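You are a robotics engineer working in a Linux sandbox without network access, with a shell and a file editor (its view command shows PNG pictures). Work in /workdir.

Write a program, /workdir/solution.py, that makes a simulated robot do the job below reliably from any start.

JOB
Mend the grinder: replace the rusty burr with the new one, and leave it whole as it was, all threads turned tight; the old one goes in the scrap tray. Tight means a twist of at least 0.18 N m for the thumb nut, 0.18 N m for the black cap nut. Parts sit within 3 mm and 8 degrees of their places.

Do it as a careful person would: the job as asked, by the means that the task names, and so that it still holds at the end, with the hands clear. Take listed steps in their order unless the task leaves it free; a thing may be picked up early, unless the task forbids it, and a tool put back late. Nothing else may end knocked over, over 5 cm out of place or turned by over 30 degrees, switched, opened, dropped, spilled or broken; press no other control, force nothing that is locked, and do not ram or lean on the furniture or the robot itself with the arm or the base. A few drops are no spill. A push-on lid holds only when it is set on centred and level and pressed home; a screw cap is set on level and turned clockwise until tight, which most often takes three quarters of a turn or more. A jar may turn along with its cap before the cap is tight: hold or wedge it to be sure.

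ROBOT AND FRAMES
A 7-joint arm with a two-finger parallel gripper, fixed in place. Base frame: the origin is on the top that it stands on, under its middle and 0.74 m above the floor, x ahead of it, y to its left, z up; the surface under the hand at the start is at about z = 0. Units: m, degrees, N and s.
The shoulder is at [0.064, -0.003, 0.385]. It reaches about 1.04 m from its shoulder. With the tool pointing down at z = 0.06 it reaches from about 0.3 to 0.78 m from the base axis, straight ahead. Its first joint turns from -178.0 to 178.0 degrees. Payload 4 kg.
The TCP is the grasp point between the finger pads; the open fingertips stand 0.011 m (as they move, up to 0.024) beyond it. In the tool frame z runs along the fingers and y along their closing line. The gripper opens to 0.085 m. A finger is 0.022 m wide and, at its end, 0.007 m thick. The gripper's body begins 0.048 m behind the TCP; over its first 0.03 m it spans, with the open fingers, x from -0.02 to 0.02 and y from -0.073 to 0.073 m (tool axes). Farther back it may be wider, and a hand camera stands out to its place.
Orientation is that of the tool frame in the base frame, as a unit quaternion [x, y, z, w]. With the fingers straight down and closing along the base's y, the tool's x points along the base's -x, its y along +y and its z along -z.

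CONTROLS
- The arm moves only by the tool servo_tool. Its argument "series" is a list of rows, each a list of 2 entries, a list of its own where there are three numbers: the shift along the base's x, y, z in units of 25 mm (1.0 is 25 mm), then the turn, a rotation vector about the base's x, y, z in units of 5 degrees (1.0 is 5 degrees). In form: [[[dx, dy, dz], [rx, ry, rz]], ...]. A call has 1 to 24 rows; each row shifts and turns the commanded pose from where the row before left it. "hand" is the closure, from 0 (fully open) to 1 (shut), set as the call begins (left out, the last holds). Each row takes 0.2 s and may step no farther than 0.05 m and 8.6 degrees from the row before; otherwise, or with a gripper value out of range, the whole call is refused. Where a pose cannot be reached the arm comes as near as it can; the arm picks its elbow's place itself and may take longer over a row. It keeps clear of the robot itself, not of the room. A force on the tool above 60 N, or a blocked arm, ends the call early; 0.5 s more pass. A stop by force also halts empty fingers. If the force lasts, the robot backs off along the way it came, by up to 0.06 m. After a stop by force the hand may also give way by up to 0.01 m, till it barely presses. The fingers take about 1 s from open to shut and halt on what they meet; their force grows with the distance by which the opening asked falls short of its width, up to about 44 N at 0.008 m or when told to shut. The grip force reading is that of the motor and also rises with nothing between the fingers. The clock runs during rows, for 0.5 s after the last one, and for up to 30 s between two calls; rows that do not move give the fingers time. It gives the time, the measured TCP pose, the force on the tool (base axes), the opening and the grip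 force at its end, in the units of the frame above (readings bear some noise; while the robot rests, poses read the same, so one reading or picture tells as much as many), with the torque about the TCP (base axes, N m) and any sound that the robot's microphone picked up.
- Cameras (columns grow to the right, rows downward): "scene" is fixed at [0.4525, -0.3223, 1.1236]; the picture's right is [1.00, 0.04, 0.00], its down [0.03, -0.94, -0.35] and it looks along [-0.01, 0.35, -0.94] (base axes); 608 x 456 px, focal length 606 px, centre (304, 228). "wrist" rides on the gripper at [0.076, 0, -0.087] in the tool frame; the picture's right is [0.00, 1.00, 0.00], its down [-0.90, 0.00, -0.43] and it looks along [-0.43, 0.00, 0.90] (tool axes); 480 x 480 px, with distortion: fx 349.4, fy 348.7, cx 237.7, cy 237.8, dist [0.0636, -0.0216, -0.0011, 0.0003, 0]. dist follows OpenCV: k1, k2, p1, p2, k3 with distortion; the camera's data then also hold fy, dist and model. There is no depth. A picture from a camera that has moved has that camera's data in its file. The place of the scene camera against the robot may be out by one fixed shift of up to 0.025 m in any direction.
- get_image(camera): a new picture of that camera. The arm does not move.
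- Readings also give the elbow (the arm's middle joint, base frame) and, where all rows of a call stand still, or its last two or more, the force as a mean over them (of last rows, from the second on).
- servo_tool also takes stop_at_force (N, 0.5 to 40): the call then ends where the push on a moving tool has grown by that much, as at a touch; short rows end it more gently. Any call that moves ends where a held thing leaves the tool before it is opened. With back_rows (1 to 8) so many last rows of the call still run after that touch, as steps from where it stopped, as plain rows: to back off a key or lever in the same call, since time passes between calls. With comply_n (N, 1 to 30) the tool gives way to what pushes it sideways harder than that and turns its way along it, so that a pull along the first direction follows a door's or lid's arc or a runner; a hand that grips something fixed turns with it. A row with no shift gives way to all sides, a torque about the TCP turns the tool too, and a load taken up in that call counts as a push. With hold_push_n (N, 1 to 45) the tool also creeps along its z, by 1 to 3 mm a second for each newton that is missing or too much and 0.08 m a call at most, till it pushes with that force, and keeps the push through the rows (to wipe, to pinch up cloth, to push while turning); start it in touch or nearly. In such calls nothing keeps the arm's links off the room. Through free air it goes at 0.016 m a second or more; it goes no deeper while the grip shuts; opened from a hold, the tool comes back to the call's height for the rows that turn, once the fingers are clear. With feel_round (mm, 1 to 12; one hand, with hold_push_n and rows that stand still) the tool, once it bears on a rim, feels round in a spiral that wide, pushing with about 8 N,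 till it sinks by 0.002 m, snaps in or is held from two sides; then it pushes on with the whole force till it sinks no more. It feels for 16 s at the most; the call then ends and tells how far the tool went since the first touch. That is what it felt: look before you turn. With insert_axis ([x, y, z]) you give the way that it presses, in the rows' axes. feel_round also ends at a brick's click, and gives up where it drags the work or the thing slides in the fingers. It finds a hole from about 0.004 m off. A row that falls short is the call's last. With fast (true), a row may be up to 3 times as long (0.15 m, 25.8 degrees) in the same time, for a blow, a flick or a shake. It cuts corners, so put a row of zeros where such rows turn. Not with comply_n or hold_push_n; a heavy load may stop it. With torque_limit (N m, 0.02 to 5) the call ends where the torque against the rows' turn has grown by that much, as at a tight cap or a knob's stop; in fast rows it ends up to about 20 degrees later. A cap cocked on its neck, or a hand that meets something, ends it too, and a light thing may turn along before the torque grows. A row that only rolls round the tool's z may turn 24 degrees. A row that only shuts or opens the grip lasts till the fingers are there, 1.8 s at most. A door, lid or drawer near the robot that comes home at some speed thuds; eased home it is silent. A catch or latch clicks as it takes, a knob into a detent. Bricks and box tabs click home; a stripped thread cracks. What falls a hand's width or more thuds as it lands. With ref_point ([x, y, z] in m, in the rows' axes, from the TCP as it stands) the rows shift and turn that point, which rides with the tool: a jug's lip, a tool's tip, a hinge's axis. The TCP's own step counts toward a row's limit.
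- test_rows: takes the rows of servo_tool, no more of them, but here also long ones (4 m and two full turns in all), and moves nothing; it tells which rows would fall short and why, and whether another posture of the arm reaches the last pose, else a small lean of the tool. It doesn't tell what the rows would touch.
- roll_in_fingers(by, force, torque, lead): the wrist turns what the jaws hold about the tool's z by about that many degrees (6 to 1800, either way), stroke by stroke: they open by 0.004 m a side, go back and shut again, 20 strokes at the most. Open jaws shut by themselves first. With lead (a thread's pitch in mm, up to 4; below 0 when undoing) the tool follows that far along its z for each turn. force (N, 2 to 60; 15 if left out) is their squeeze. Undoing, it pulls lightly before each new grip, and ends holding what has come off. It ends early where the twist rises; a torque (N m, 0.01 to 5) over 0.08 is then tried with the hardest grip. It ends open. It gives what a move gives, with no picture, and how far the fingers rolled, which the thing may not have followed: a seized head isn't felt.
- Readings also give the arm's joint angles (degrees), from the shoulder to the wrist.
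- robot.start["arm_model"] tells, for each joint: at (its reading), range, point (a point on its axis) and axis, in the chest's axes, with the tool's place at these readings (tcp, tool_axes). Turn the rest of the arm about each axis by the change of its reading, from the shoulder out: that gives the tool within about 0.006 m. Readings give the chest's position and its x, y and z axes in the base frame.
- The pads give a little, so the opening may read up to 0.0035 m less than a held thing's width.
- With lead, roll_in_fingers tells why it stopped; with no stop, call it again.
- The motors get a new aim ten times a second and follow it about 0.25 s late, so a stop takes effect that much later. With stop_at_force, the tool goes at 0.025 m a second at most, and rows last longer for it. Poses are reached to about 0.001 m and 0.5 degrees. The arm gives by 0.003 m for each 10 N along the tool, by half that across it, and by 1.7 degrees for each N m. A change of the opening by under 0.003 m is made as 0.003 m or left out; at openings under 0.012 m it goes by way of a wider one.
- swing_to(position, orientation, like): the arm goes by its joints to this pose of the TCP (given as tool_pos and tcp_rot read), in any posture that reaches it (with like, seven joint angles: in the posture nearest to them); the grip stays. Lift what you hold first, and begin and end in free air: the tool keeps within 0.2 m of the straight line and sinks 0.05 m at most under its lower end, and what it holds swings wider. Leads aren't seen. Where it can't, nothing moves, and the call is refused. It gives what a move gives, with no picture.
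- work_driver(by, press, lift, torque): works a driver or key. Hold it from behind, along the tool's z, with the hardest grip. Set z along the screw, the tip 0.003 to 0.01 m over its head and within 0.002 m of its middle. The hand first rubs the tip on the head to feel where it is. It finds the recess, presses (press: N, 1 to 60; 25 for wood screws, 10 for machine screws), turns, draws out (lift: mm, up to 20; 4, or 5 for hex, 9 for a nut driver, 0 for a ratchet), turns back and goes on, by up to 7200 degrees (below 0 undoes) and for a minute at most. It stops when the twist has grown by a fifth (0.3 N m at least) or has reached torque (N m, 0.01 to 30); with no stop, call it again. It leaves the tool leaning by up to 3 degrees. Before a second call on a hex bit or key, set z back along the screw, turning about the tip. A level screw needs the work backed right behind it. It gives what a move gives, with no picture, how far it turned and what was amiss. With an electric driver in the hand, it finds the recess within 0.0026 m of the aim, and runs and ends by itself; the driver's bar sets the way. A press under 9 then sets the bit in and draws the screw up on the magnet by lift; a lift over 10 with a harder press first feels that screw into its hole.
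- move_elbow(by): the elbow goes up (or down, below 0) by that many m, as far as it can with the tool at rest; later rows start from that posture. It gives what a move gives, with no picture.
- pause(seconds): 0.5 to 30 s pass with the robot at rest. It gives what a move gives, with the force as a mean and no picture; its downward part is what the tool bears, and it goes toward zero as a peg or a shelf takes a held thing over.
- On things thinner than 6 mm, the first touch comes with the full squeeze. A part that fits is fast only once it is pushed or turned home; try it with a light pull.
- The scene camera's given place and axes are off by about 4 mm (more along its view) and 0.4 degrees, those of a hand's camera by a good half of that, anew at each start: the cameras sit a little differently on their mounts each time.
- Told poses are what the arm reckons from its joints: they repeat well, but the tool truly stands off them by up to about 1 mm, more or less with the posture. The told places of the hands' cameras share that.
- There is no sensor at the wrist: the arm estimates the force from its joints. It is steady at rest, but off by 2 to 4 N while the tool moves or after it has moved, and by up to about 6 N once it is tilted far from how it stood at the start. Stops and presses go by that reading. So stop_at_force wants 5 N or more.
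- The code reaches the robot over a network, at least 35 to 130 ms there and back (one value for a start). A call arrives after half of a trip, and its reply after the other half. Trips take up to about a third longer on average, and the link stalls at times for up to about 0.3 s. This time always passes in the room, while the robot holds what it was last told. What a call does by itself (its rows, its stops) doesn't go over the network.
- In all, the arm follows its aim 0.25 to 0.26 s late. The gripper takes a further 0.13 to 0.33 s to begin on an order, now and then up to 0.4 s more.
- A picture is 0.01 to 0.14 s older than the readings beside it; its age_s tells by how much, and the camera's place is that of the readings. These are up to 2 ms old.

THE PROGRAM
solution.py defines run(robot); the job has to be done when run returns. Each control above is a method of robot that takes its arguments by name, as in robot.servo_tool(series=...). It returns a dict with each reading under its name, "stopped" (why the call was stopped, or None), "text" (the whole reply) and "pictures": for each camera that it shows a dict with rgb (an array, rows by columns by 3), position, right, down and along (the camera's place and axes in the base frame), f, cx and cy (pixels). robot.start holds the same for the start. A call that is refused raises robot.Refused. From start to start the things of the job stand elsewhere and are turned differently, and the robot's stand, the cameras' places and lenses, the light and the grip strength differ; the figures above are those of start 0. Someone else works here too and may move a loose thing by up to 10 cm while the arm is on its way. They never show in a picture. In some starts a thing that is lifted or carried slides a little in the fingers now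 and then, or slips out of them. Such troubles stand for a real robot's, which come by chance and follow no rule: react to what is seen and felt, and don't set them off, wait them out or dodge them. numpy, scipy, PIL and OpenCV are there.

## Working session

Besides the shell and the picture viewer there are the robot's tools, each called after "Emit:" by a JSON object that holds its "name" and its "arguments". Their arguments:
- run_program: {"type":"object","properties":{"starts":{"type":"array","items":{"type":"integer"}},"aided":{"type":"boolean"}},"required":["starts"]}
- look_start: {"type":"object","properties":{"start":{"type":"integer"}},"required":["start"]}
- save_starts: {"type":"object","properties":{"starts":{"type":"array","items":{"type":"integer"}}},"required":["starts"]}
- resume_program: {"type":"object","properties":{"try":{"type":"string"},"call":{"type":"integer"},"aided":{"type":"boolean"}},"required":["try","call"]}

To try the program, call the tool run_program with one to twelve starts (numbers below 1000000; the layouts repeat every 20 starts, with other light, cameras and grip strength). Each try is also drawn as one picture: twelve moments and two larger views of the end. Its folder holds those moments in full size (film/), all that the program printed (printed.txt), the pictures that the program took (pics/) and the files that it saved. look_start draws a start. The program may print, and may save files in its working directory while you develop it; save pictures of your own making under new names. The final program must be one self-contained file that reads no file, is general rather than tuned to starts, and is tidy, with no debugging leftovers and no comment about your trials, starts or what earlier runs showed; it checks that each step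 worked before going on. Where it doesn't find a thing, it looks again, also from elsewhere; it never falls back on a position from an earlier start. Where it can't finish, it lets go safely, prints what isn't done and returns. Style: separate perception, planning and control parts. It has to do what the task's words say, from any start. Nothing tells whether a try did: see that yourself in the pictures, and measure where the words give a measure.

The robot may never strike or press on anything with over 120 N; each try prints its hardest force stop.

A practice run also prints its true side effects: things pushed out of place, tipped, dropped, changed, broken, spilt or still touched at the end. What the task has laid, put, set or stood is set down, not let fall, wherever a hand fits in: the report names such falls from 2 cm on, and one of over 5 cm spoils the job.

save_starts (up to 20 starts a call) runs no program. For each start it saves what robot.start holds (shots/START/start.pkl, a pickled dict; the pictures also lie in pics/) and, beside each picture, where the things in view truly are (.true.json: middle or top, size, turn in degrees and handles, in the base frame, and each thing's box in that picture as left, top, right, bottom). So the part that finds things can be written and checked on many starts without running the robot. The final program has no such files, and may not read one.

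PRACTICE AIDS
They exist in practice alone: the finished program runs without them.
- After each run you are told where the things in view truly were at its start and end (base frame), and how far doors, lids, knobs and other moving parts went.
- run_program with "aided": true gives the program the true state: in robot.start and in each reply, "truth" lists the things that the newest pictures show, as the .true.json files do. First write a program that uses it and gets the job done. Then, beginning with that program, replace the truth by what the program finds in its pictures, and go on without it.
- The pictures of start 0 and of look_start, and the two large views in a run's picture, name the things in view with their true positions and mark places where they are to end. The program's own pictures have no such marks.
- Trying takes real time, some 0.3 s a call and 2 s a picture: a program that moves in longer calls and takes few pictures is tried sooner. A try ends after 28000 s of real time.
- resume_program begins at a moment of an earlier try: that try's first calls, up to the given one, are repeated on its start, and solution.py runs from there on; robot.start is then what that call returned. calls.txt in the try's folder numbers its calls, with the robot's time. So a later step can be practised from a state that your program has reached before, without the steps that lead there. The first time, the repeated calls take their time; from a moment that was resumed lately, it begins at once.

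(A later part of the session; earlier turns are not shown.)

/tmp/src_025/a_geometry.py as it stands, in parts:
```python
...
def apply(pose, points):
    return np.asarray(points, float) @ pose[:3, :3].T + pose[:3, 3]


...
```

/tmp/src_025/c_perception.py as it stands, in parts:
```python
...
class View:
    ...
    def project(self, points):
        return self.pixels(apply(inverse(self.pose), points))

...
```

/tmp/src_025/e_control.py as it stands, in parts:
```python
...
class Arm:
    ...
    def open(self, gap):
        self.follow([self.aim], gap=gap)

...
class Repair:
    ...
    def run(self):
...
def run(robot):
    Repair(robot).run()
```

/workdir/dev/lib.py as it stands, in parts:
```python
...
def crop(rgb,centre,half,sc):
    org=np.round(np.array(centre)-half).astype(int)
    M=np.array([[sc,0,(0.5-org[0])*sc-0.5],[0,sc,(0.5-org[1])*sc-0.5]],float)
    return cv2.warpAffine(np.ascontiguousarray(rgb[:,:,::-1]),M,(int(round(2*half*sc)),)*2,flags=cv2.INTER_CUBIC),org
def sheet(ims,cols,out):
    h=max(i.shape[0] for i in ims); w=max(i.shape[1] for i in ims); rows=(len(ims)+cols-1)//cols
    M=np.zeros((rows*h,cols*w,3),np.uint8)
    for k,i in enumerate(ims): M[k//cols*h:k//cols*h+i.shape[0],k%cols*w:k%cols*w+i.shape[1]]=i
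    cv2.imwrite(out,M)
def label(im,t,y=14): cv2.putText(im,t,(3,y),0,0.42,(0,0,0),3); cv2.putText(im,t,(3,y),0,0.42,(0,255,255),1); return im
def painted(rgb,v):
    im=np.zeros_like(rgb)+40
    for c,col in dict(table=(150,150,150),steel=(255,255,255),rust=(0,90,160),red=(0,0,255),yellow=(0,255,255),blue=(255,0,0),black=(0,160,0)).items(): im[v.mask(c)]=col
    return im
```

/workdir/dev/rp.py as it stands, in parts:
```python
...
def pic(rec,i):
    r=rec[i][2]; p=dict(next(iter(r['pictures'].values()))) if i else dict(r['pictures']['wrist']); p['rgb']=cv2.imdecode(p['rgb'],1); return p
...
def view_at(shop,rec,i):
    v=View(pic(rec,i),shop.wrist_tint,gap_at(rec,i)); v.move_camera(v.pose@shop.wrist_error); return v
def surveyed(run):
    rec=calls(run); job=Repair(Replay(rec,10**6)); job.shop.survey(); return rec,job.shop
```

Emit:
{"name": "run_program", "arguments": {"starts": [121,122,124,125,126,128,129,130,131,132,133,135]}}

```text
start 121: the program ran to its end; ended at 1065 s after 445 calls; force stops 0; side effects: none; picture: runs/025_start121/film.png
truly, at the start (base frame, m): new burr middle [0.395, 0.423, 0.018], turned -112.0 degrees; grinder hopper middle [0.5, 0.29, 0.1], turned -180.0 degrees; black collar middle [0.5, 0.29, 0.137], turned 180.0 degrees; grinder crank middle [0.5, 0.246, 0.168], turned -90.0 degrees; thumb nut middle [0.585, 0.29, 0.087], turned -180.0 degrees; thumb nut middle [0.415, 0.29, 0.087], turned -180.0 degrees; black cap nut middle [0.5, 0.29, 0.167], turned -180.0 degrees; rusty burr middle [0.5, 0.29, 0.088], turned -180.0 degrees; bmill scrap top [0.233, 0.404, 0.004], turned -108.0 degrees
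truly, at the end (base frame, m): new burr middle [0.501, 0.29, 0.088], turned -90.0 degrees; grinder hopper middle [0.501, 0.29, 0.1], turned 180.0 degrees; black collar middle [0.5, 0.291, 0.137], turned -160.0 degrees; grinder crank middle [0.498, 0.246, 0.168], turned -94.0 degrees; thumb nut middle [0.585, 0.29, 0.087], turned -2.0 degrees; thumb nut middle [0.415, 0.29, 0.087], turned -7.0 degrees; black cap nut middle [0.5, 0.29, 0.167], turned 11.0 degrees; rusty burr middle [0.234, 0.405, 0.022], turned -157.0 degrees; bmill scrap top [0.233, 0.404, 0.004], turned -108.0 degrees; scrap tray middle [0.233, 0.404, 0.015], turned -108.0 degrees; leaflet middle [0.764, 0.016, 0.133], turned 174.0 degrees
Done: the burr is changed, the threads are tight and the old burr is in the tray.

start 122: the program ran to its end; ended at 1060 s after 433 calls; force stops 0; side effects: none; picture: runs/025_start122/film.png
truly, at the start (base frame, m): new burr middle [0.555, 0.428, 0.018], turned 127.0 degrees; grinder hopper middle [0.55, 0.29, 0.1], turned -180.0 degrees; black collar middle [0.55, 0.29, 0.137], turned 180.0 degrees; grinder crank middle [0.55, 0.246, 0.168], turned -90.0 degrees; thumb nut middle [0.635, 0.29, 0.087], turned -180.0 degrees; thumb nut middle [0.465, 0.29, 0.087], turned -180.0 degrees; black cap nut middle [0.55, 0.29, 0.167], turned -180.0 degrees; rusty burr middle [0.55, 0.29, 0.088], turned -180.0 degrees; bmill scrap top [0.304, 0.336, 0.004], turned 4.0 degrees; scrap tray middle [0.304, 0.336, 0.015], turned 4.0 degrees
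truly, at the end (base frame, m): new burr middle [0.55, 0.289, 0.088], turned 90.0 degrees; grinder hopper middle [0.549, 0.291, 0.1], turned 180.0 degrees; black collar middle [0.551, 0.291, 0.137], turned -140.0 degrees; grinder crank middle [0.547, 0.246, 0.168], turned -94.0 degrees; thumb nut middle [0.635, 0.29, 0.087], turned 11.0 degrees; thumb nut middle [0.465, 0.29, 0.087], turned 60.0 degrees; black cap nut middle [0.55, 0.29, 0.167], turned 28.0 degrees; rusty burr middle [0.305, 0.336, 0.022], turned -126.0 degrees; bmill scrap top [0.304, 0.336, 0.004], turned 4.0 degrees; scrap tray middle [0.304, 0.336, 0.015], turned 4.0 degrees; leaflet middle [0.762, 0.008, 0.133], turned -164.0 degrees
Done: the burr is changed, the threads are tight and the old burr is in the tray.

start 124: the program ran to its end; ended at 1078 s after 470 calls; force stops 0; side effects: none; picture: runs/025_start124/film.png
truly, at the start (base frame, m): new burr middle [0.634, -0.017, 0.018], turned -141.0 degrees; grinder hopper middle [0.45, 0.16, 0.1], turned 0.0 degrees; black collar middle [0.45, 0.16, 0.137], turned 0.0 degrees; grinder crank middle [0.45, 0.204, 0.168], turned 90.0 degrees; thumb nut middle [0.365, 0.16, 0.087], turned 0.0 degrees; thumb nut middle [0.535, 0.16, 0.087], turned 0.0 degrees; black cap nut middle [0.45, 0.16, 0.167], turned 0.0 degrees; rusty burr middle [0.45, 0.16, 0.088], turned 0.0 degrees; bmill scrap top [0.8, 0.16, 0.004], turned 0.0 degrees; leaflet middle [0.289, 0.404, 0.133], turned 3.0 degrees
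truly, at the end (base frame, m): new burr middle [0.451, 0.159, 0.088], turned -90.0 degrees; grinder hopper middle [0.45, 0.16, 0.1], turned 0.0 degrees; black collar middle [0.45, 0.159, 0.137], turned -3.0 degrees; grinder crank middle [0.453, 0.203, 0.168], turned 86.0 degrees; thumb nut middle [0.365, 0.16, 0.087], turned 77.0 degrees; thumb nut middle [0.535, 0.16, 0.087], turned -148.0 degrees; black cap nut middle [0.45, 0.16, 0.167], turned -173.0 degrees; rusty burr middle [0.77, 0.143, 0.022], turned -1.0 degrees; bmill scrap top [0.8, 0.16, 0.004], turned 0.0 degrees; leaflet middle [0.289, 0.404, 0.133], turned 3.0 degrees
Trouble while trying to fit the hopper: it is not where it was expected.
Trouble while trying to fit the crank: it slipped out of the fingers.
Done: the burr is changed, the threads are tight and the old burr is in the tray.

start 125: the program ran to its end; ended at 601 s after 263 calls; force stops 0; side effects: none; picture: runs/025_start125/film.png
truly, at the start (base frame, m): new burr middle [0.232, -0.681, 0.018], turned 141.0 degrees; grinder hopper middle [0.11, -0.5, 0.1], turned -90.0 degrees; black collar middle [0.11, -0.5, 0.137], turned -90.0 degrees; grinder crank middle [0.154, -0.5, 0.168], turned 0.0 degrees; thumb nut middle [0.11, -0.415, 0.087], turned -90.0 degrees; thumb nut middle [0.11, -0.585, 0.087], turned -90.0 degrees; black cap nut middle [0.11, -0.5, 0.167], turned -90.0 degrees; rusty burr middle [0.11, -0.5, 0.088], turned -90.0 degrees; bmill scrap top [0.105, -0.718, 0.004], turned 151.0 degrees
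truly, at the end (base frame, m): new burr middle [0.11, -0.501, 0.088], turned 179.0 degrees; grinder hopper middle [0.398, -0.651, 0.03], turned -64.0 degrees; black collar middle [-0.009, -0.429, 0.007], turned -173.0 degrees; grinder crank middle [0.242, -0.555, 0.024], turned 109.0 degrees; thumb nut middle [-0.01, -0.358, 0.011], turned -31.0 degrees; thumb nut middle [-0.01, -0.591, 0.011], turned -58.0 degrees; black cap nut middle [-0.009, -0.501, 0.011], turned -73.0 degrees; rusty burr middle [0.105, -0.718, 0.022], turned -100.0 degrees; bmill scrap top [0.105, -0.718, 0.004], turned 151.0 degrees; scrap tray middle [0.105, -0.718, 0.015], turned 151.0 degrees; leaflet middle [0.341, -0.244, 0.133], turned -88.0 degrees
Trouble while trying to fit the hopper: it is not where it was expected.
Trouble while trying to fit the hopper: no way to take it.
Trouble while trying to fit the hopper: no way to take it.
Trouble while trying to fit the hopper: no way to take it.
Trouble while trying to fit the hopper: no way to take it.
Trouble while trying to fit the hopper: no way to take it.
Trouble while trying to fit the hopper: no way to take it.
Trouble while trying to fit the hopper: no way to take it.
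Stopped: could not fit the hopper. Not done: fit the hopper; fit the right thumb nut; fit the left thumb nut; fit the collar; fit the crank; fit the cap nut; check the grinder and draw the hand clear.

start 126: the program ran to its end; ended at 1069 s after 451 calls; force stops 0; side effects: none; picture: runs/025_start126/film.png
truly, at the start (base frame, m): new burr middle [0.576, -0.114, 0.018], turned 126.0 degrees; grinder hopper middle [0.55, 0.06, 0.1], turned 0.0 degrees; black collar middle [0.55, 0.06, 0.137], turned 0.0 degrees; grinder crank middle [0.55, 0.104, 0.168], turned 90.0 degrees; thumb nut middle [0.465, 0.06, 0.087], turned 0.0 degrees; thumb nut middle [0.635, 0.06, 0.087], turned 0.0 degrees; black cap nut middle [0.55, 0.06, 0.167], turned 0.0 degrees; rusty burr middle [0.55, 0.06, 0.088], turned 0.0 degrees; bmill scrap top [0.758, 0.039, 0.004], turned 170.0 degrees
truly, at the end (base frame, m): new burr middle [0.551, 0.06, 0.088], turned -180.0 degrees; grinder hopper middle [0.55, 0.06, 0.1], turned 0.0 degrees; black collar middle [0.55, 0.059, 0.137], turned -77.0 degrees; grinder crank middle [0.552, 0.103, 0.168], turned 87.0 degrees; thumb nut middle [0.465, 0.06, 0.087], turned 141.0 degrees; thumb nut middle [0.635, 0.06, 0.087], turned -142.0 degrees; black cap nut middle [0.55, 0.06, 0.167], turned -166.0 degrees; rusty burr middle [0.758, 0.04, 0.022], turned -10.0 degrees; bmill scrap top [0.758, 0.039, 0.004], turned 170.0 degrees; scrap tray middle [0.758, 0.039, 0.015], turned 170.0 degrees; leaflet middle [0.341, 0.325, 0.133], turned 5.0 degrees
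Trouble while trying to fit the new burr: it is not where it was expected.
Done: the burr is changed, the threads are tight and the old burr is in the tray.

start 128: the program ran to its end; ended at 1115 s after 472 calls; force stops 0; side effects: none; picture: runs/025_start128/film.png
truly, at the start (base frame, m): new burr middle [0.441, 0.04, 0.018], turned 136.0 degrees; grinder hopper middle [0.559, -0.148, 0.1], turned 135.0 degrees; black collar middle [0.559, -0.148, 0.137], turned 135.0 degrees; grinder crank middle [0.528, -0.179, 0.168], turned -135.0 degrees; thumb nut middle [0.619, -0.208, 0.087], turned 135.0 degrees; thumb nut middle [0.499, -0.088, 0.087], turned 135.0 degrees; black cap nut middle [0.559, -0.148, 0.167], turned 135.0 degrees; rusty burr middle [0.559, -0.148, 0.088], turned 135.0 degrees; bmill scrap top [0.311, 0.099, 0.004], turned 135.0 degrees; leaflet middle [0.426, -0.403, 0.133], turned 134.0 degrees
truly, at the end (base frame, m): new burr middle [0.559, -0.149, 0.088], turned 135.0 degrees; grinder hopper middle [0.559, -0.148, 0.1], turned 135.0 degrees; black collar middle [0.56, -0.148, 0.137], turned 137.0 degrees; grinder crank middle [0.526, -0.177, 0.168], turned -139.0 degrees; thumb nut middle [0.619, -0.208, 0.087], turned -49.0 degrees; thumb nut middle [0.499, -0.088, 0.087], turned -28.0 degrees; black cap nut middle [0.559, -0.148, 0.167], turned -31.0 degrees; rusty burr middle [0.309, 0.096, 0.022], turned 171.0 degrees; bmill scrap top [0.311, 0.099, 0.004], turned 135.0 degrees; leaflet middle [0.426, -0.403, 0.133], turned 134.0 degrees
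Trouble while trying to fit the right thumb nut: it has slid in the fingers.
Done: the burr is changed, the threads are tight and the old burr is in the tray.

start 129: the program ran to its end; ended at 1093 s after 445 calls; force stops 0; side effects: none; picture: runs/025_start129/film.png
truly, at the start (base frame, m): new burr middle [0.087, 0.415, 0.018], turned 27.0 degrees; grinder hopper middle [0.5, 0.29, 0.1], turned -180.0 degrees; black collar middle [0.5, 0.29, 0.137], turned 180.0 degrees; grinder crank middle [0.5, 0.246, 0.168], turned -90.0 degrees; thumb nut middle [0.585, 0.29, 0.087], turned -180.0 degrees; thumb nut middle [0.415, 0.29, 0.087], turned -180.0 degrees; black cap nut middle [0.5, 0.29, 0.167], turned -180.0 degrees; rusty burr middle [0.5, 0.29, 0.088], turned -180.0 degrees; bmill scrap top [0.15, 0.29, 0.004], turned 180.0 degrees
truly, at the end (base frame, m): new burr middle [0.5, 0.291, 0.088], turned 0.0 degrees; grinder hopper middle [0.5, 0.29, 0.1], turned 180.0 degrees; black collar middle [0.5, 0.291, 0.137], turned -154.0 degrees; grinder crank middle [0.497, 0.246, 0.168], turned -94.0 degrees; thumb nut middle [0.585, 0.29, 0.087], turned 0.0 degrees; thumb nut middle [0.415, 0.29, 0.087], turned 25.0 degrees; black cap nut middle [0.5, 0.29, 0.167], turned 29.0 degrees; rusty burr middle [0.15, 0.291, 0.022], turned -152.0 degrees; bmill scrap top [0.15, 0.29, 0.004], turned 180.0 degrees; leaflet middle [0.786, 0.06, 0.133], turned -168.0 degrees
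Done: the burr is changed, the threads are tight and the old burr is in the tray.

start 130: the program ran to its end; ended at 1030 s after 441 calls; force stops 0; side effects: none; picture: runs/025_start130/film.png
truly, at the start (base frame, m): new burr middle [0.617, 0.0, 0.018], turned -57.0 degrees; grinder hopper middle [0.45, 0.16, 0.1], turned 0.0 degrees; black collar middle [0.45, 0.16, 0.137], turned 0.0 degrees; grinder crank middle [0.45, 0.204, 0.168], turned 90.0 degrees; thumb nut middle [0.365, 0.16, 0.087], turned 0.0 degrees; thumb nut middle [0.535, 0.16, 0.087], turned 0.0 degrees; black cap nut middle [0.45, 0.16, 0.167], turned 0.0 degrees; rusty burr middle [0.45, 0.16, 0.088], turned 0.0 degrees; bmill scrap top [0.8, 0.16, 0.004], turned 0.0 degrees
truly, at the end (base frame, m): new burr middle [0.45, 0.159, 0.088], turned 0.0 degrees; grinder hopper middle [0.45, 0.16, 0.1], turned 0.0 degrees; black collar middle [0.45, 0.159, 0.137], turned 1.0 degrees; grinder crank middle [0.452, 0.203, 0.168], turned 86.0 degrees; thumb nut middle [0.365, 0.16, 0.087], turned -179.0 degrees; thumb nut middle [0.535, 0.16, 0.087], turned -168.0 degrees; black cap nut middle [0.45, 0.16, 0.167], turned -179.0 degrees; rusty burr middle [0.802, 0.16, 0.022], turned 0.0 degrees; bmill scrap top [0.8, 0.16, 0.004], turned 0.0 degrees; leaflet middle [0.224, 0.39, 0.133], turned -3.0 degrees
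Done: the burr is changed, the threads are tight and the old burr is in the tray.

start 131: the program ran to its end; ended at 1097 s after 433 calls; force stops 0; side effects: none; picture: runs/025_start131/film.png
truly, at the start (base frame, m): new burr middle [0.532, 0.436, 0.018], turned 75.0 degrees; grinder hopper middle [0.55, 0.29, 0.1], turned -180.0 degrees; black collar middle [0.55, 0.29, 0.137], turned 180.0 degrees; grinder crank middle [0.55, 0.246, 0.168], turned -90.0 degrees; thumb nut middle [0.635, 0.29, 0.087], turned -180.0 degrees; thumb nut middle [0.465, 0.29, 0.087], turned -180.0 degrees; black cap nut middle [0.55, 0.29, 0.167], turned -180.0 degrees; rusty burr middle [0.55, 0.29, 0.088], turned -180.0 degrees; bmill scrap top [0.348, 0.294, 0.004], turned -85.0 degrees
truly, at the end (base frame, m): new burr middle [0.551, 0.29, 0.088], turned 90.0 degrees; grinder hopper middle [0.551, 0.29, 0.1], turned 180.0 degrees; black collar middle [0.55, 0.291, 0.137], turned -167.0 degrees; grinder crank middle [0.548, 0.246, 0.168], turned -93.0 degrees; thumb nut middle [0.635, 0.29, 0.087], turned 7.0 degrees; thumb nut middle [0.465, 0.29, 0.087], turned 49.0 degrees; black cap nut middle [0.55, 0.29, 0.167], turned 25.0 degrees; rusty burr middle [0.348, 0.295, 0.022], turned -178.0 degrees; bmill scrap top [0.348, 0.294, 0.004], turned -84.0 degrees; scrap tray middle [0.348, 0.294, 0.015], turned -84.0 degrees; leaflet middle [0.779, 0.0, 0.133], turned 170.0 degrees
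Done: the burr is changed, the threads are tight and the old burr is in the tray.

start 132: the program ran to its end; ended at 1068 s after 438 calls; force stops 0; side effects: none; picture: runs/025_start132/film.png
truly, at the start (base frame, m): new burr middle [0.237, 0.31, 0.018], turned 13.0 degrees; grinder hopper middle [0.45, 0.34, 0.1], turned -180.0 degrees; black collar middle [0.45, 0.34, 0.137], turned 180.0 degrees; grinder crank middle [0.45, 0.296, 0.168], turned -90.0 degrees; thumb nut middle [0.535, 0.34, 0.087], turned -180.0 degrees; thumb nut middle [0.365, 0.34, 0.087], turned -180.0 degrees; black cap nut middle [0.45, 0.34, 0.167], turned -180.0 degrees; rusty burr middle [0.45, 0.34, 0.088], turned -180.0 degrees; bmill scrap top [0.136, 0.484, 0.004], turned 171.0 degrees; scrap tray middle [0.136, 0.484, 0.015], turned 171.0 degrees
truly, at the end (base frame, m): new burr middle [0.451, 0.339, 0.088], turned 0.0 degrees; grinder hopper middle [0.45, 0.34, 0.1], turned -180.0 degrees; black collar middle [0.45, 0.341, 0.137], turned -178.0 degrees; grinder crank middle [0.447, 0.296, 0.168], turned -94.0 degrees; thumb nut middle [0.535, 0.34, 0.087], turned 10.0 degrees; thumb nut middle [0.365, 0.34, 0.087], turned 28.0 degrees; black cap nut middle [0.45, 0.34, 0.167], turned 19.0 degrees; rusty burr middle [0.137, 0.483, 0.022], turned -129.0 degrees; bmill scrap top [0.136, 0.484, 0.004], turned 171.0 degrees; leaflet middle [0.611, 0.018, 0.133], turned 179.0 degrees
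Done: the burr is changed, the threads are tight and the old burr is in the tray.

start 133: the program ran to its end; ended at 1058 s after 463 calls; force stops 0; side effects: none; picture: runs/025_start133/film.png
truly, at the start (base frame, m): new burr middle [0.494, 0.004, 0.018], turned 77.0 degrees; grinder hopper middle [0.34, -0.15, 0.1], turned 90.0 degrees; black collar middle [0.34, -0.15, 0.137], turned 90.0 degrees; grinder crank middle [0.296, -0.15, 0.168], turned 180.0 degrees; thumb nut middle [0.34, -0.235, 0.087], turned 90.0 degrees; thumb nut middle [0.34, -0.065, 0.087], turned 90.0 degrees; black cap nut middle [0.34, -0.15, 0.167], turned 90.0 degrees; rusty burr middle [0.34, -0.15, 0.088], turned 90.0 degrees; bmill scrap top [0.34, 0.2, 0.004], turned 90.0 degrees
truly, at the end (base frame, m): new burr middle [0.34, -0.15, 0.088], turned 0.0 degrees; grinder hopper middle [0.341, -0.15, 0.1], turned 90.0 degrees; black collar middle [0.341, -0.151, 0.137], turned 54.0 degrees; grinder crank middle [0.296, -0.148, 0.168], turned 177.0 degrees; thumb nut middle [0.34, -0.235, 0.087], turned -18.0 degrees; thumb nut middle [0.34, -0.065, 0.087], turned -7.0 degrees; black cap nut middle [0.34, -0.15, 0.167], turned -78.0 degrees; rusty burr middle [0.341, 0.199, 0.022], turned 140.0 degrees; bmill scrap top [0.34, 0.2, 0.004], turned 90.0 degrees; leaflet middle [0.128, -0.436, 0.133], turned 103.0 degrees
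Trouble while trying to fit the new burr: it is not where it was expected.
Done: the burr is changed, the threads are tight and the old burr is in the tray.

start 135: the program ran to its end; ended at 595 s after 268 calls; force stops 0; side effects: none; picture: runs/025_start135/film.png
truly, at the start (base frame, m): new burr middle [0.309, -0.274, 0.018], turned 93.0 degrees; grinder hopper middle [0.24, -0.5, 0.1], turned 90.0 degrees; black collar middle [0.24, -0.5, 0.137], turned 90.0 degrees; grinder crank middle [0.196, -0.5, 0.168], turned 180.0 degrees; thumb nut middle [0.24, -0.585, 0.087], turned 90.0 degrees; thumb nut middle [0.24, -0.415, 0.087], turned 90.0 degrees; black cap nut middle [0.24, -0.5, 0.167], turned 90.0 degrees; rusty burr middle [0.24, -0.5, 0.088], turned 90.0 degrees; bmill scrap top [0.24, -0.15, 0.004], turned 90.0 degrees
truly, at the end (base frame, m): new burr middle [0.231, -0.436, 0.088], turned -73.0 degrees; grinder hopper middle [0.406, -0.266, 0.03], turned 113.0 degrees; black collar middle [0.117, -0.374, 0.007], turned 100.0 degrees; grinder crank middle [0.369, -0.392, 0.024], turned 113.0 degrees; thumb nut middle [0.369, -0.572, 0.011], turned -159.0 degrees; thumb nut middle [0.279, -0.337, 0.011], turned 176.0 degrees; black cap nut middle [0.37, -0.501, 0.011], turned -154.0 degrees; rusty burr middle [0.256, -0.163, 0.022], turned 126.0 degrees; bmill scrap top [0.24, -0.15, 0.004], turned 90.0 degrees; leaflet middle [-0.012, -0.739, 0.133], turned 82.0 degrees
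Trouble while trying to fit the new burr: it slipped out of the fingers.
Trouble while trying to fit the new burr: the hand was held back as it rose.
Trouble while trying to fit the new burr: the hand was held back as it rose.
Trouble while trying to fit the new burr: the hand was held back as it rose.
Trouble while trying to fit the new burr: the hand was held back as it rose.
Trouble while trying to fit the new burr: the hand was held back as it rose.
Trouble while trying to fit the new burr: the hand was held back as it rose.
Trouble while trying to fit the new burr: the hand was held back as it rose.
Stopped: could not fit the new burr. Not done: fit the new burr; fit the hopper; fit the right thumb nut; fit the left thumb nut; fit the collar; fit the crank; fit the cap nut; check the grinder and draw the hand clear.
```

```bash
cd /workdir; grep -n "PRINT" runs/025_start135/log.txt | head -3; n=$(grep -n "PRINT" runs/025_start135/log.txt | head -1 | cut -d: -f1); sed -n "$((n-22)),$((n+62))p" runs/025_start135/log.txt | cut -c1-250
```

```text
316: 225  536.8 PRINT Trouble while trying to fit the new burr: it slipped out of the fingers.
344: 244  572.5 PRINT Trouble while trying to fit the new burr: the hand was held back as it rose.
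350: 247  574.1 PRINT Trouble while trying to fit the new burr: the hand was held back as it rose.
 209  518.8     LET_GO
 210  519.9       . servo 1 d[0.0,0.0,0.0] r[0.0,0.0,0.0] {'hand': 0.53} -> p[255.2,-163.0,54.1] h-40 F[-0.8,0.3,-1.3] Tz0.16 g40.2 J6,22,-10,-22  
 211  521.6       . servo 6 d[0.0,0.0,50.0] r[0.0,0.0,0.0]  -> p[255.2,-163.0,104.2] h-40 F[-1.0,0.7,-1.7] Tz0.1 g40.2 J-1,22,2,-22  
 212  521.6       . pic wrist
 212  521.6       ~ track rusty burr 0.68 at [256.0,-164.0,22.0] yaw 126 tilt 0.4 (0.0s)
 213  523.5   . servo 5 d[35.5,-27.7,56.2] r[0.0,0.0,1.0]  -> p[291.4,-190.8,160.3] h-40 F[-1.8,1.2,-1.4] Tz0.09 g40.2 J-14,17,23,-18  
 214  523.5   . pic wrist
 214  523.5   ~ track bmill scrap 0.42 at [238.0,-149.0,15.0] yaw 90 tilt 0.2 (0.0s)
 214  523.5 FIT new burr
 214  523.5   PICK new burr
 216  525.7     . servo 7 d[17.9,-82.6,-60.2] r[-0.0,-0.0,-2.0] {'hand': 0.53} -> p[308.6,-274.0,100.5] h-42 F[1.4,1.1,-0.4] Tz0.09 g40.2 J-10,20,20,-13  
 217  525.7     . pic wrist
 217  525.7     ~ track new burr 0.55 at [309.0,-274.0,18.0] yaw 3 tilt 0.0 (0.0s)
 219  526.9     . servo 2 d[0.6,0.5,-10.2] r[-0.0,0.0,-0.0]  -> p[309.3,-272.9,90.2] h-42 F[-0.1,0.6,-1.7] Tz0.03 g40.2 J-9,20,18,-14  
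 220  529.2     . servo 3 d[0.0,0.0,-40.0] r[0.0,0.0,0.0] {'stop_at_force': 8} -> p[309.3,-273.0,49.9] h-42 F[-0.5,0.5,-1.1] Tz0.06 g40.2 J-5,21,12,-15  
 221  529.2     . pic wrist
 221  529.2     ~ track new burr 0.56 at [309.0,-274.0,18.0] yaw 3 tilt 0.0 (0.0s)
 222  530.6     . servo 1 d[0.0,0.0,0.0] r[0.0,0.0,0.0] {'hand': 1.0} -> p[309.4,-273.1,50.2] h-42 F[-0.6,0.3,-0.9] Tz0.05 g25.0 J-5,21,12,-15  
 222  530.6     = held [0.1,0.0,49.8] crook 0.1 regrasps 0 next 0
 222  530.6   LINE_UP new burr
 224  533.1     . servo 4 d[0.0,0.0,40.0] r[0.0,0.0,0.0] {'stop_at_force': 20} -> p[309.6,-273.0,90.2] h-42 F[0.1,0.2,-5.3] Tz0.07 g25.0 J-9,19,18,-13  
 225  536.8     . servo 16 d[-69.9,-226.5,141.2] r[0.0,0.0,-3.0]  -> p[239.5,-499.3,230.8] h-45 F[1.4,1.7,1.8] Tz0.15 g0.0 J-20,15,59,14 STOP stopped in row 16: the held thing left the tool; the commanded pose is 
 225  536.8 PRINT Trouble while trying to fit the new burr: it slipped out of the fingers.
 225  536.8 RECOVER
 226  538.5   . servo 1 d[0.0,0.0,0.0] r[0.0,0.0,0.0] {'hand': 0.47} -> p[239.5,-499.3,230.8] h-45 F[1.3,1.7,1.8] Tz0.15 g45.2 J-20,15,58,14  
 227  541.1   . pause 0 d[0.0,0.0,0.0] r[0.0,0.0,0.0] {'seconds': 2} -> p[239.5,-499.3,230.9] h-45 F[1.3,1.7,1.9] Tz0.15 g45.2 J-20,15,58,14  
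 227  541.1 FIT new burr
 227  541.1   FIND new burr
 228  542.2     . servo 3 d[0.0,0.0,19.4] r[-0.0,0.0,-0.0]  -> p[239.5,-499.1,250.5] h-45 F[2.2,-0.3,-1.5] Tz-0.03 g45.2 J-20,14,61,14  
 229  542.2     . pic wrist
 229  542.2     ~ candidates new burr 0.74 [246.0,-507.0,106.0]; 0.44 [218.0,-443.0,107.0]; 0.14 [15.0,-107.0,22.0]; 0.12 [255.0,-220.0,22.0] (0.9s)
 229  542.2     _INSPECT new burr
 230  544.9       . servo 6 d[6.4,-7.0,-37.1] r[0.0,0.0,30.0]  -> p[245.6,-506.6,213.0] h-15 F[-0.5,1.2,-1.1] Tz0.14 g45.2 J-26,21,58,39  
 231  544.9       . pic wrist
 232  548.8       . servo 16 d[0.4,0.5,0.2] r[-0.0,0.0,-110.0]  -> p[245.9,-506.2,213.2] h-125 F[-1.0,-0.1,-1.2] Tz0.22 g45.2 J2,-2,56,-53  
 233  548.8       . pic wrist
 233  548.8       ~ identify new burr 0.45 at [240.0,-501.0,88.0] yaw 75 tilt 0.0 (13.3s)
 233  548.8   PICK new burr
 235  563.9     . servo 4 d[-6.2,6.2,-9.3] r[0.0,0.0,5.0] {'hand': 0.53} -> p[239.8,-499.9,204.1] h-120 F[0.3,1.5,-1.0] Tz0.11 g40.6 J1,-1,54,-50  
 236  566.0     . servo 3 d[0.0,0.0,-33.8] r[0.0,0.0,0.0] {'stop_at_force': 10} -> p[239.4,-499.9,170.0] h-120 F[-1.6,0.9,-0.2] Tz0.11 g40.6 J2,-1,49,-49  
 237  566.0     . pic wrist
 237  566.0     ~ follow new burr 0.48 at [240.0,-501.0,86.0] yaw 77 tilt 0.0 (0.0s)
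 239  567.2     . servo 2 d[0.2,-0.1,-11.5] r[-0.0,-0.0,2.0]  -> p[239.6,-500.2,158.8] h-118 F[0.6,-0.5,-1.3] Tz0.01 g40.6 J1,-1,48,-47  
 240  569.5     . servo 3 d[0.0,0.0,-40.0] r[0.0,0.0,0.0] {'stop_at_force': 8} -> p[240.0,-500.5,118.9] h-118 F[0.5,0.1,1.2] Tz0.24 g40.6 J1,-1,43,-47  
 241  569.5     . pic wrist
 241  569.5     ~ follow new burr 0.44 at [240.0,-501.0,86.0] yaw 77 tilt 0.0 (0.0s)
 242  571.2     . servo 1 d[0.0,0.0,0.0] r[0.0,0.0,0.0] {'hand': 1.0} -> p[239.6,-500.3,118.9] h-118 F[-0.6,-0.2,2.0] Tz0.34 g10.9 J1,-1,43,-47  
 242  571.2     = held [-0.5,0.0,50.9] crook 0.1 regrasps 0 next 0
 242  571.2   LINE_UP new burr
 244  572.5     . servo 7 d[0.0,0.0,113.4] r[0.0,0.0,0.0] {'stop_at_force': 20} -> p[239.6,-500.3,118.9] h-118 F[-0.5,0.2,1.9] Tz0.37 g10.9 J1,-1,42,-46 STOP stopped in row 1: the force on the tool changed by as much as was aske 
 244  572.5 PRINT Trouble while trying to fit the new burr: the hand was held back as it rose.
 244  572.5 RECOVER
 244  572.5   PARK
 245  572.5     . pic scene
 246  572.5     SET_DOWN
 247  574.1       . servo 7 d[0.0,0.0,113.3] r[0.0,0.0,0.0] {'stop_at_force': 20} -> p[239.6,-500.3,118.9] h-118 F[-0.1,-0.1,2.0] Tz0.46 g10.9 J1,-2,43,-46 STOP stopped in row 1: the force on the tool changed by as much as was aske 
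 247  574.1 PRINT Trouble while trying to fit the new burr: the hand was held back as it rose.
 247  574.1 RECOVER
 247  574.1   PARK
 248  574.1     . pic scene
 249  574.1     SET_DOWN
 250  575.6       . servo 7 d[0.0,0.0,113.3] r[0.0,0.0,0.0] {'stop_at_force': 20} -> p[239.6,-500.3,118.9] h-118 F[0.4,-0.3,2.6] Tz0.29 g10.9 J2,-2,42,-46 STOP stopped in row 1: the force on the tool changed by as much as was aske 
 250  575.6 PRINT Trouble while trying to fit the new burr: the hand was held back as it rose.
 250  575.6 RECOVER
 250  575.6   PARK
 251  575.6     . pic scene
 252  575.6     SET_DOWN
 253  577.1       . servo 7 d[0.0,0.0,113.3] r[0.0,0.0,0.0] {'stop_at_force': 20} -> p[239.6,-500.3,119.0] h-118 F[0.4,-0.1,2.6] Tz0.34 g10.9 J2,-2,43,-46 STOP stopped in row 1: the force on the tool changed by as much as was aske 
 253  577.1 PRINT Trouble while trying to fit the new burr: the hand was held back as it rose.
 253  577.1 RECOVER
 253  577.1   PARK
 254  577.1     . pic scene
 255  577.1     SET_DOWN
 256  578.6       . servo 7 d[0.0,0.0,113.2] r[0.0,0.0,0.0] {'stop_at_force': 20} -> p[239.6,-500.3,119.0] h-118 F[-0.1,0.2,2.0] Tz0.41 g10.9 J2,-2,43,-46 STOP stopped in row 1: the force on the tool changed by as much as was aske 
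 256  578.6 PRINT Trouble while trying to fit the new burr: the hand was held back as it rose.
 256  578.6 RECOVER
 256  578.6   PARK
 257  578.6     . pic scene
 258  578.6     SET_DOWN
 259  580.2       . servo 7 d[0.0,0.0,113.2] r[0.0,0.0,0.0] {'stop_at_force': 20} -> p[239.6,-500.3,119.0] h-118 F[0.1,0.1,2.0] Tz0.44 g10.9 J2,-2,43,-46 STOP stopped in row 1: the force on the tool changed by as much as was aske 
 259  580.2 PRINT Trouble while trying to fit the new burr: the hand was held back as it rose.
 259  580.2 RECOVER
 259  580.2   PARK
 260  580.2     . pic scene
 261  580.2     SET_DOWN
```

View /workdir/runs/025_start135/film.png

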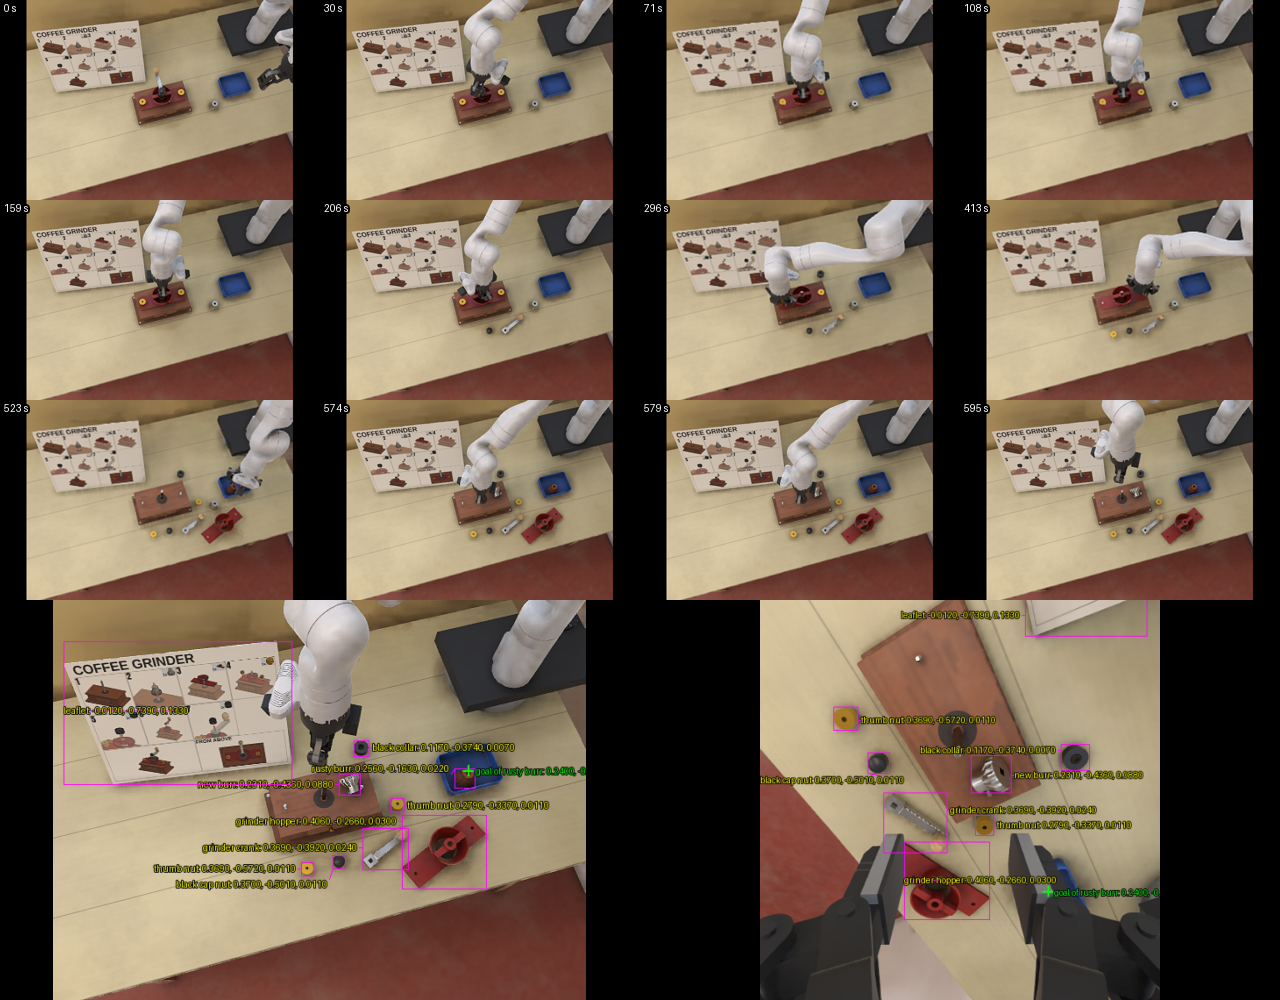

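```bash
cd /workdir; grep -n "track new burr\|follow new burr" runs/025_start1{21,22,24,26,28}/log.txt | grep ",8[5-9].0\]" | cut -c1-150; cat > dev/t27.py <<'E'
exec(open('/workdir/dev/rp.py').read())
import re
ims=[]
def add(run,ids):
    rec,shop=surveyed(run)
    for i in ids:
        p=pic(rec,i); v=view_at(shop,rec,i); c=v.project(apply(shop.grinder,[[0,0,0.085]]))[0]
        a,_=crop(p['rgb'],c,110,1.1); b,_=crop(painted(p['rgb'],v)[:,:,::-1],c,110,1.1)
        ims.extend([label(a,f'{run[-3:]} {i}'),b])
add('025_start135',[229,231,233,237,241])
for r in ('025_start121','025_start124','025_start126','025_start128'):
    ids=[int(l.split()[0]) for l in open(f'/workdir/runs/{r}/log.txt') if re.search(r'follow new burr.*,8\d.0\]',l)]
    add(r,ids[:1])
sheet(ims,6,'/workdir/v/b.png')
E
python dev/t27.py
```

```text
runs/025_start121/log.txt:335: 238  561.1     ~ follow new burr 0.42 at [501.0,289.0,89.0] yaw 180 tilt 0.0 (0.0s)
runs/025_start122/log.txt:332: 235  564.7     ~ follow new burr 0.41 at [550.0,290.0,87.0] yaw 179 tilt 0.1 (0.0s)
runs/025_start124/log.txt:331: 234  552.2     ~ follow new burr 0.44 at [450.0,160.0,88.0] yaw -1 tilt 0.0 (0.0s)
runs/025_start126/log.txt:353: 248  572.0     ~ follow new burr 0.44 at [550.0,61.0,88.0] yaw 0 tilt 0.0 (0.0s)
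```

View /workdir/v/b.png

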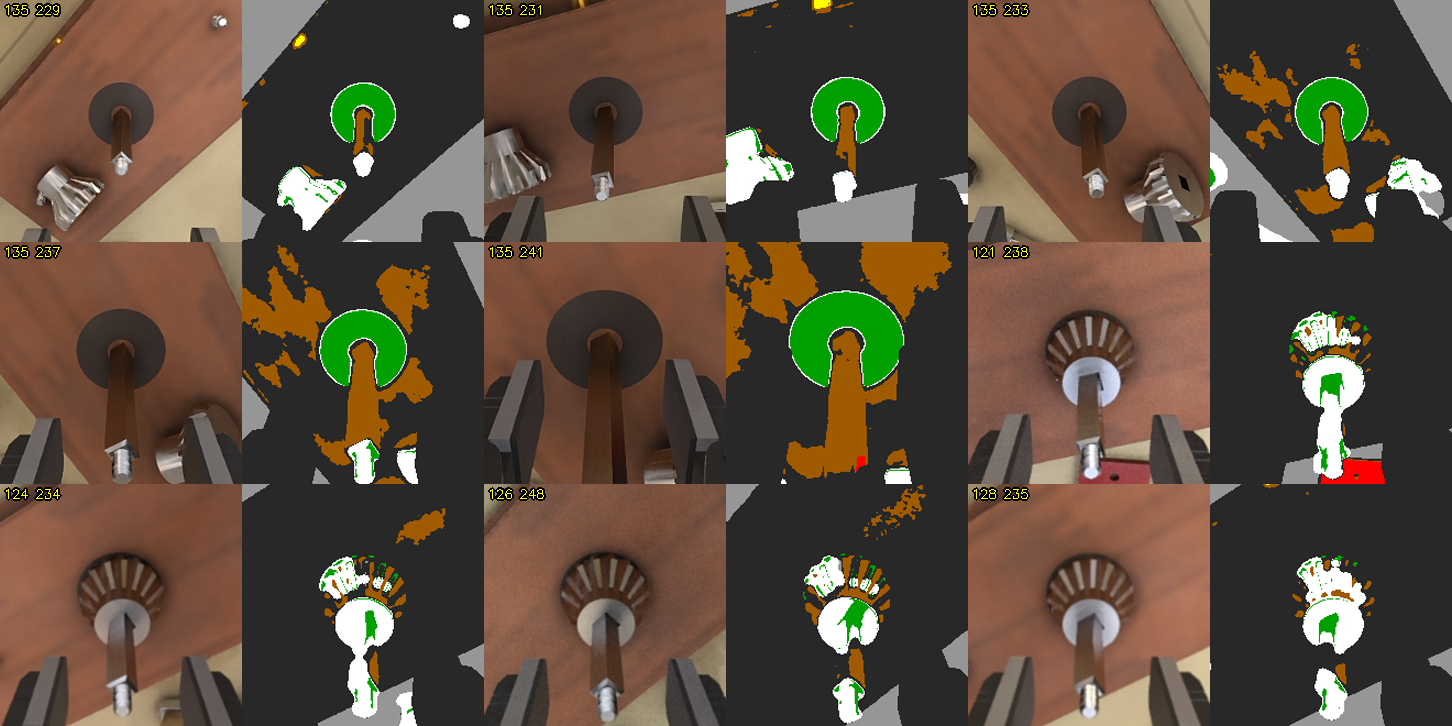

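```bash
cd /workdir; grep -n "grinder hopper\|PRINT\|FIT\|test " runs/025_start125/log.txt | cut -c1-170 | head -24; for r in runs/025_*; do echo -n "$r "; awk '/TAKE_OFF hopper/{f=1} /SCRAP/{f=0} f&&/track grinder hopper/{l=$0} END{print l}' $r/log.txt | sed -E 's/.*at \[([-0-9.]+),([-0-9.]+),.*/\1 \2/' | awk '{print sqrt(($1-60)^2+$2^2)}'; done
```

```text
246: 178  465.4     ~ follow grinder hopper 0.61 at [111.0,-500.0,100.0] yaw -0 tilt 0.2 (0.0s)
250: 182  468.9     ~ follow grinder hopper 0.50 at [110.0,-500.0,99.0] yaw -0 tilt 0.1 (0.0s)
260: 188  480.1         ~ follow grinder hopper 0.50 at [351.0,-591.0,69.0] yaw 26 tilt 0.4 (0.0s)
261: 188  480.1         ~ either_way_up grinder hopper 0.50 at [351.0,-591.0,69.0] yaw 26 tilt 0.4 (0.0s)
270: 194  489.9         ~ track grinder hopper 0.54 at [351.0,-591.0,30.0] yaw 26 tilt 0.1 (0.0s)
305: 217  524.3 FIT new burr
335: 237  555.1 FIT hopper
340: 241  561.6     ~ track grinder hopper 0.06 at [357.0,-596.0,30.0] yaw 26 tilt 0.0 (0.0s)
341: 241  561.6 PRINT Trouble while trying to fit the hopper: it is not where it was expected.
345: 243  565.5 FIT hopper
349: 245  567.5     ~ candidates grinder hopper 0.68 [399.0,-651.0,-0.0] (0.3s)
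355: 249  574.2       ~ identify grinder hopper 0.61 at [399.0,-651.0,30.0] yaw 26 tilt 0.1 (1.0s)
357: 249  574.2 PRINT Trouble while trying to fit the hopper: no way to take it.
361: 251  578.6 FIT hopper
363: 251  578.6 PRINT Trouble while trying to fit the hopper: no way to take it.
367: 253  582.0 FIT hopper
369: 253  582.0 PRINT Trouble while trying to fit the hopper: no way to take it.
373: 255  585.3 FIT hopper
375: 255  585.3 PRINT Trouble while trying to fit the hopper: no way to take it.
379: 257  588.7 FIT hopper
381: 257  588.7 PRINT Trouble while trying to fit the hopper: no way to take it.
385: 259  592.0 FIT hopper
387: 259  592.0 PRINT Trouble while trying to fit the hopper: no way to take it.
391: 261  595.4 FIT hopper
runs/025_start121 405.804
runs/025_start122 364.549
runs/025_start124 648.014
runs/025_start125 658.758
runs/025_start126 305.5
runs/025_start128 471.971
runs/025_start129 504.232
runs/025_start130 656.459
runs/025_start131 430.847
runs/025_start132 599.381
runs/025_start133 522.121
runs/025_start135 436.25
```

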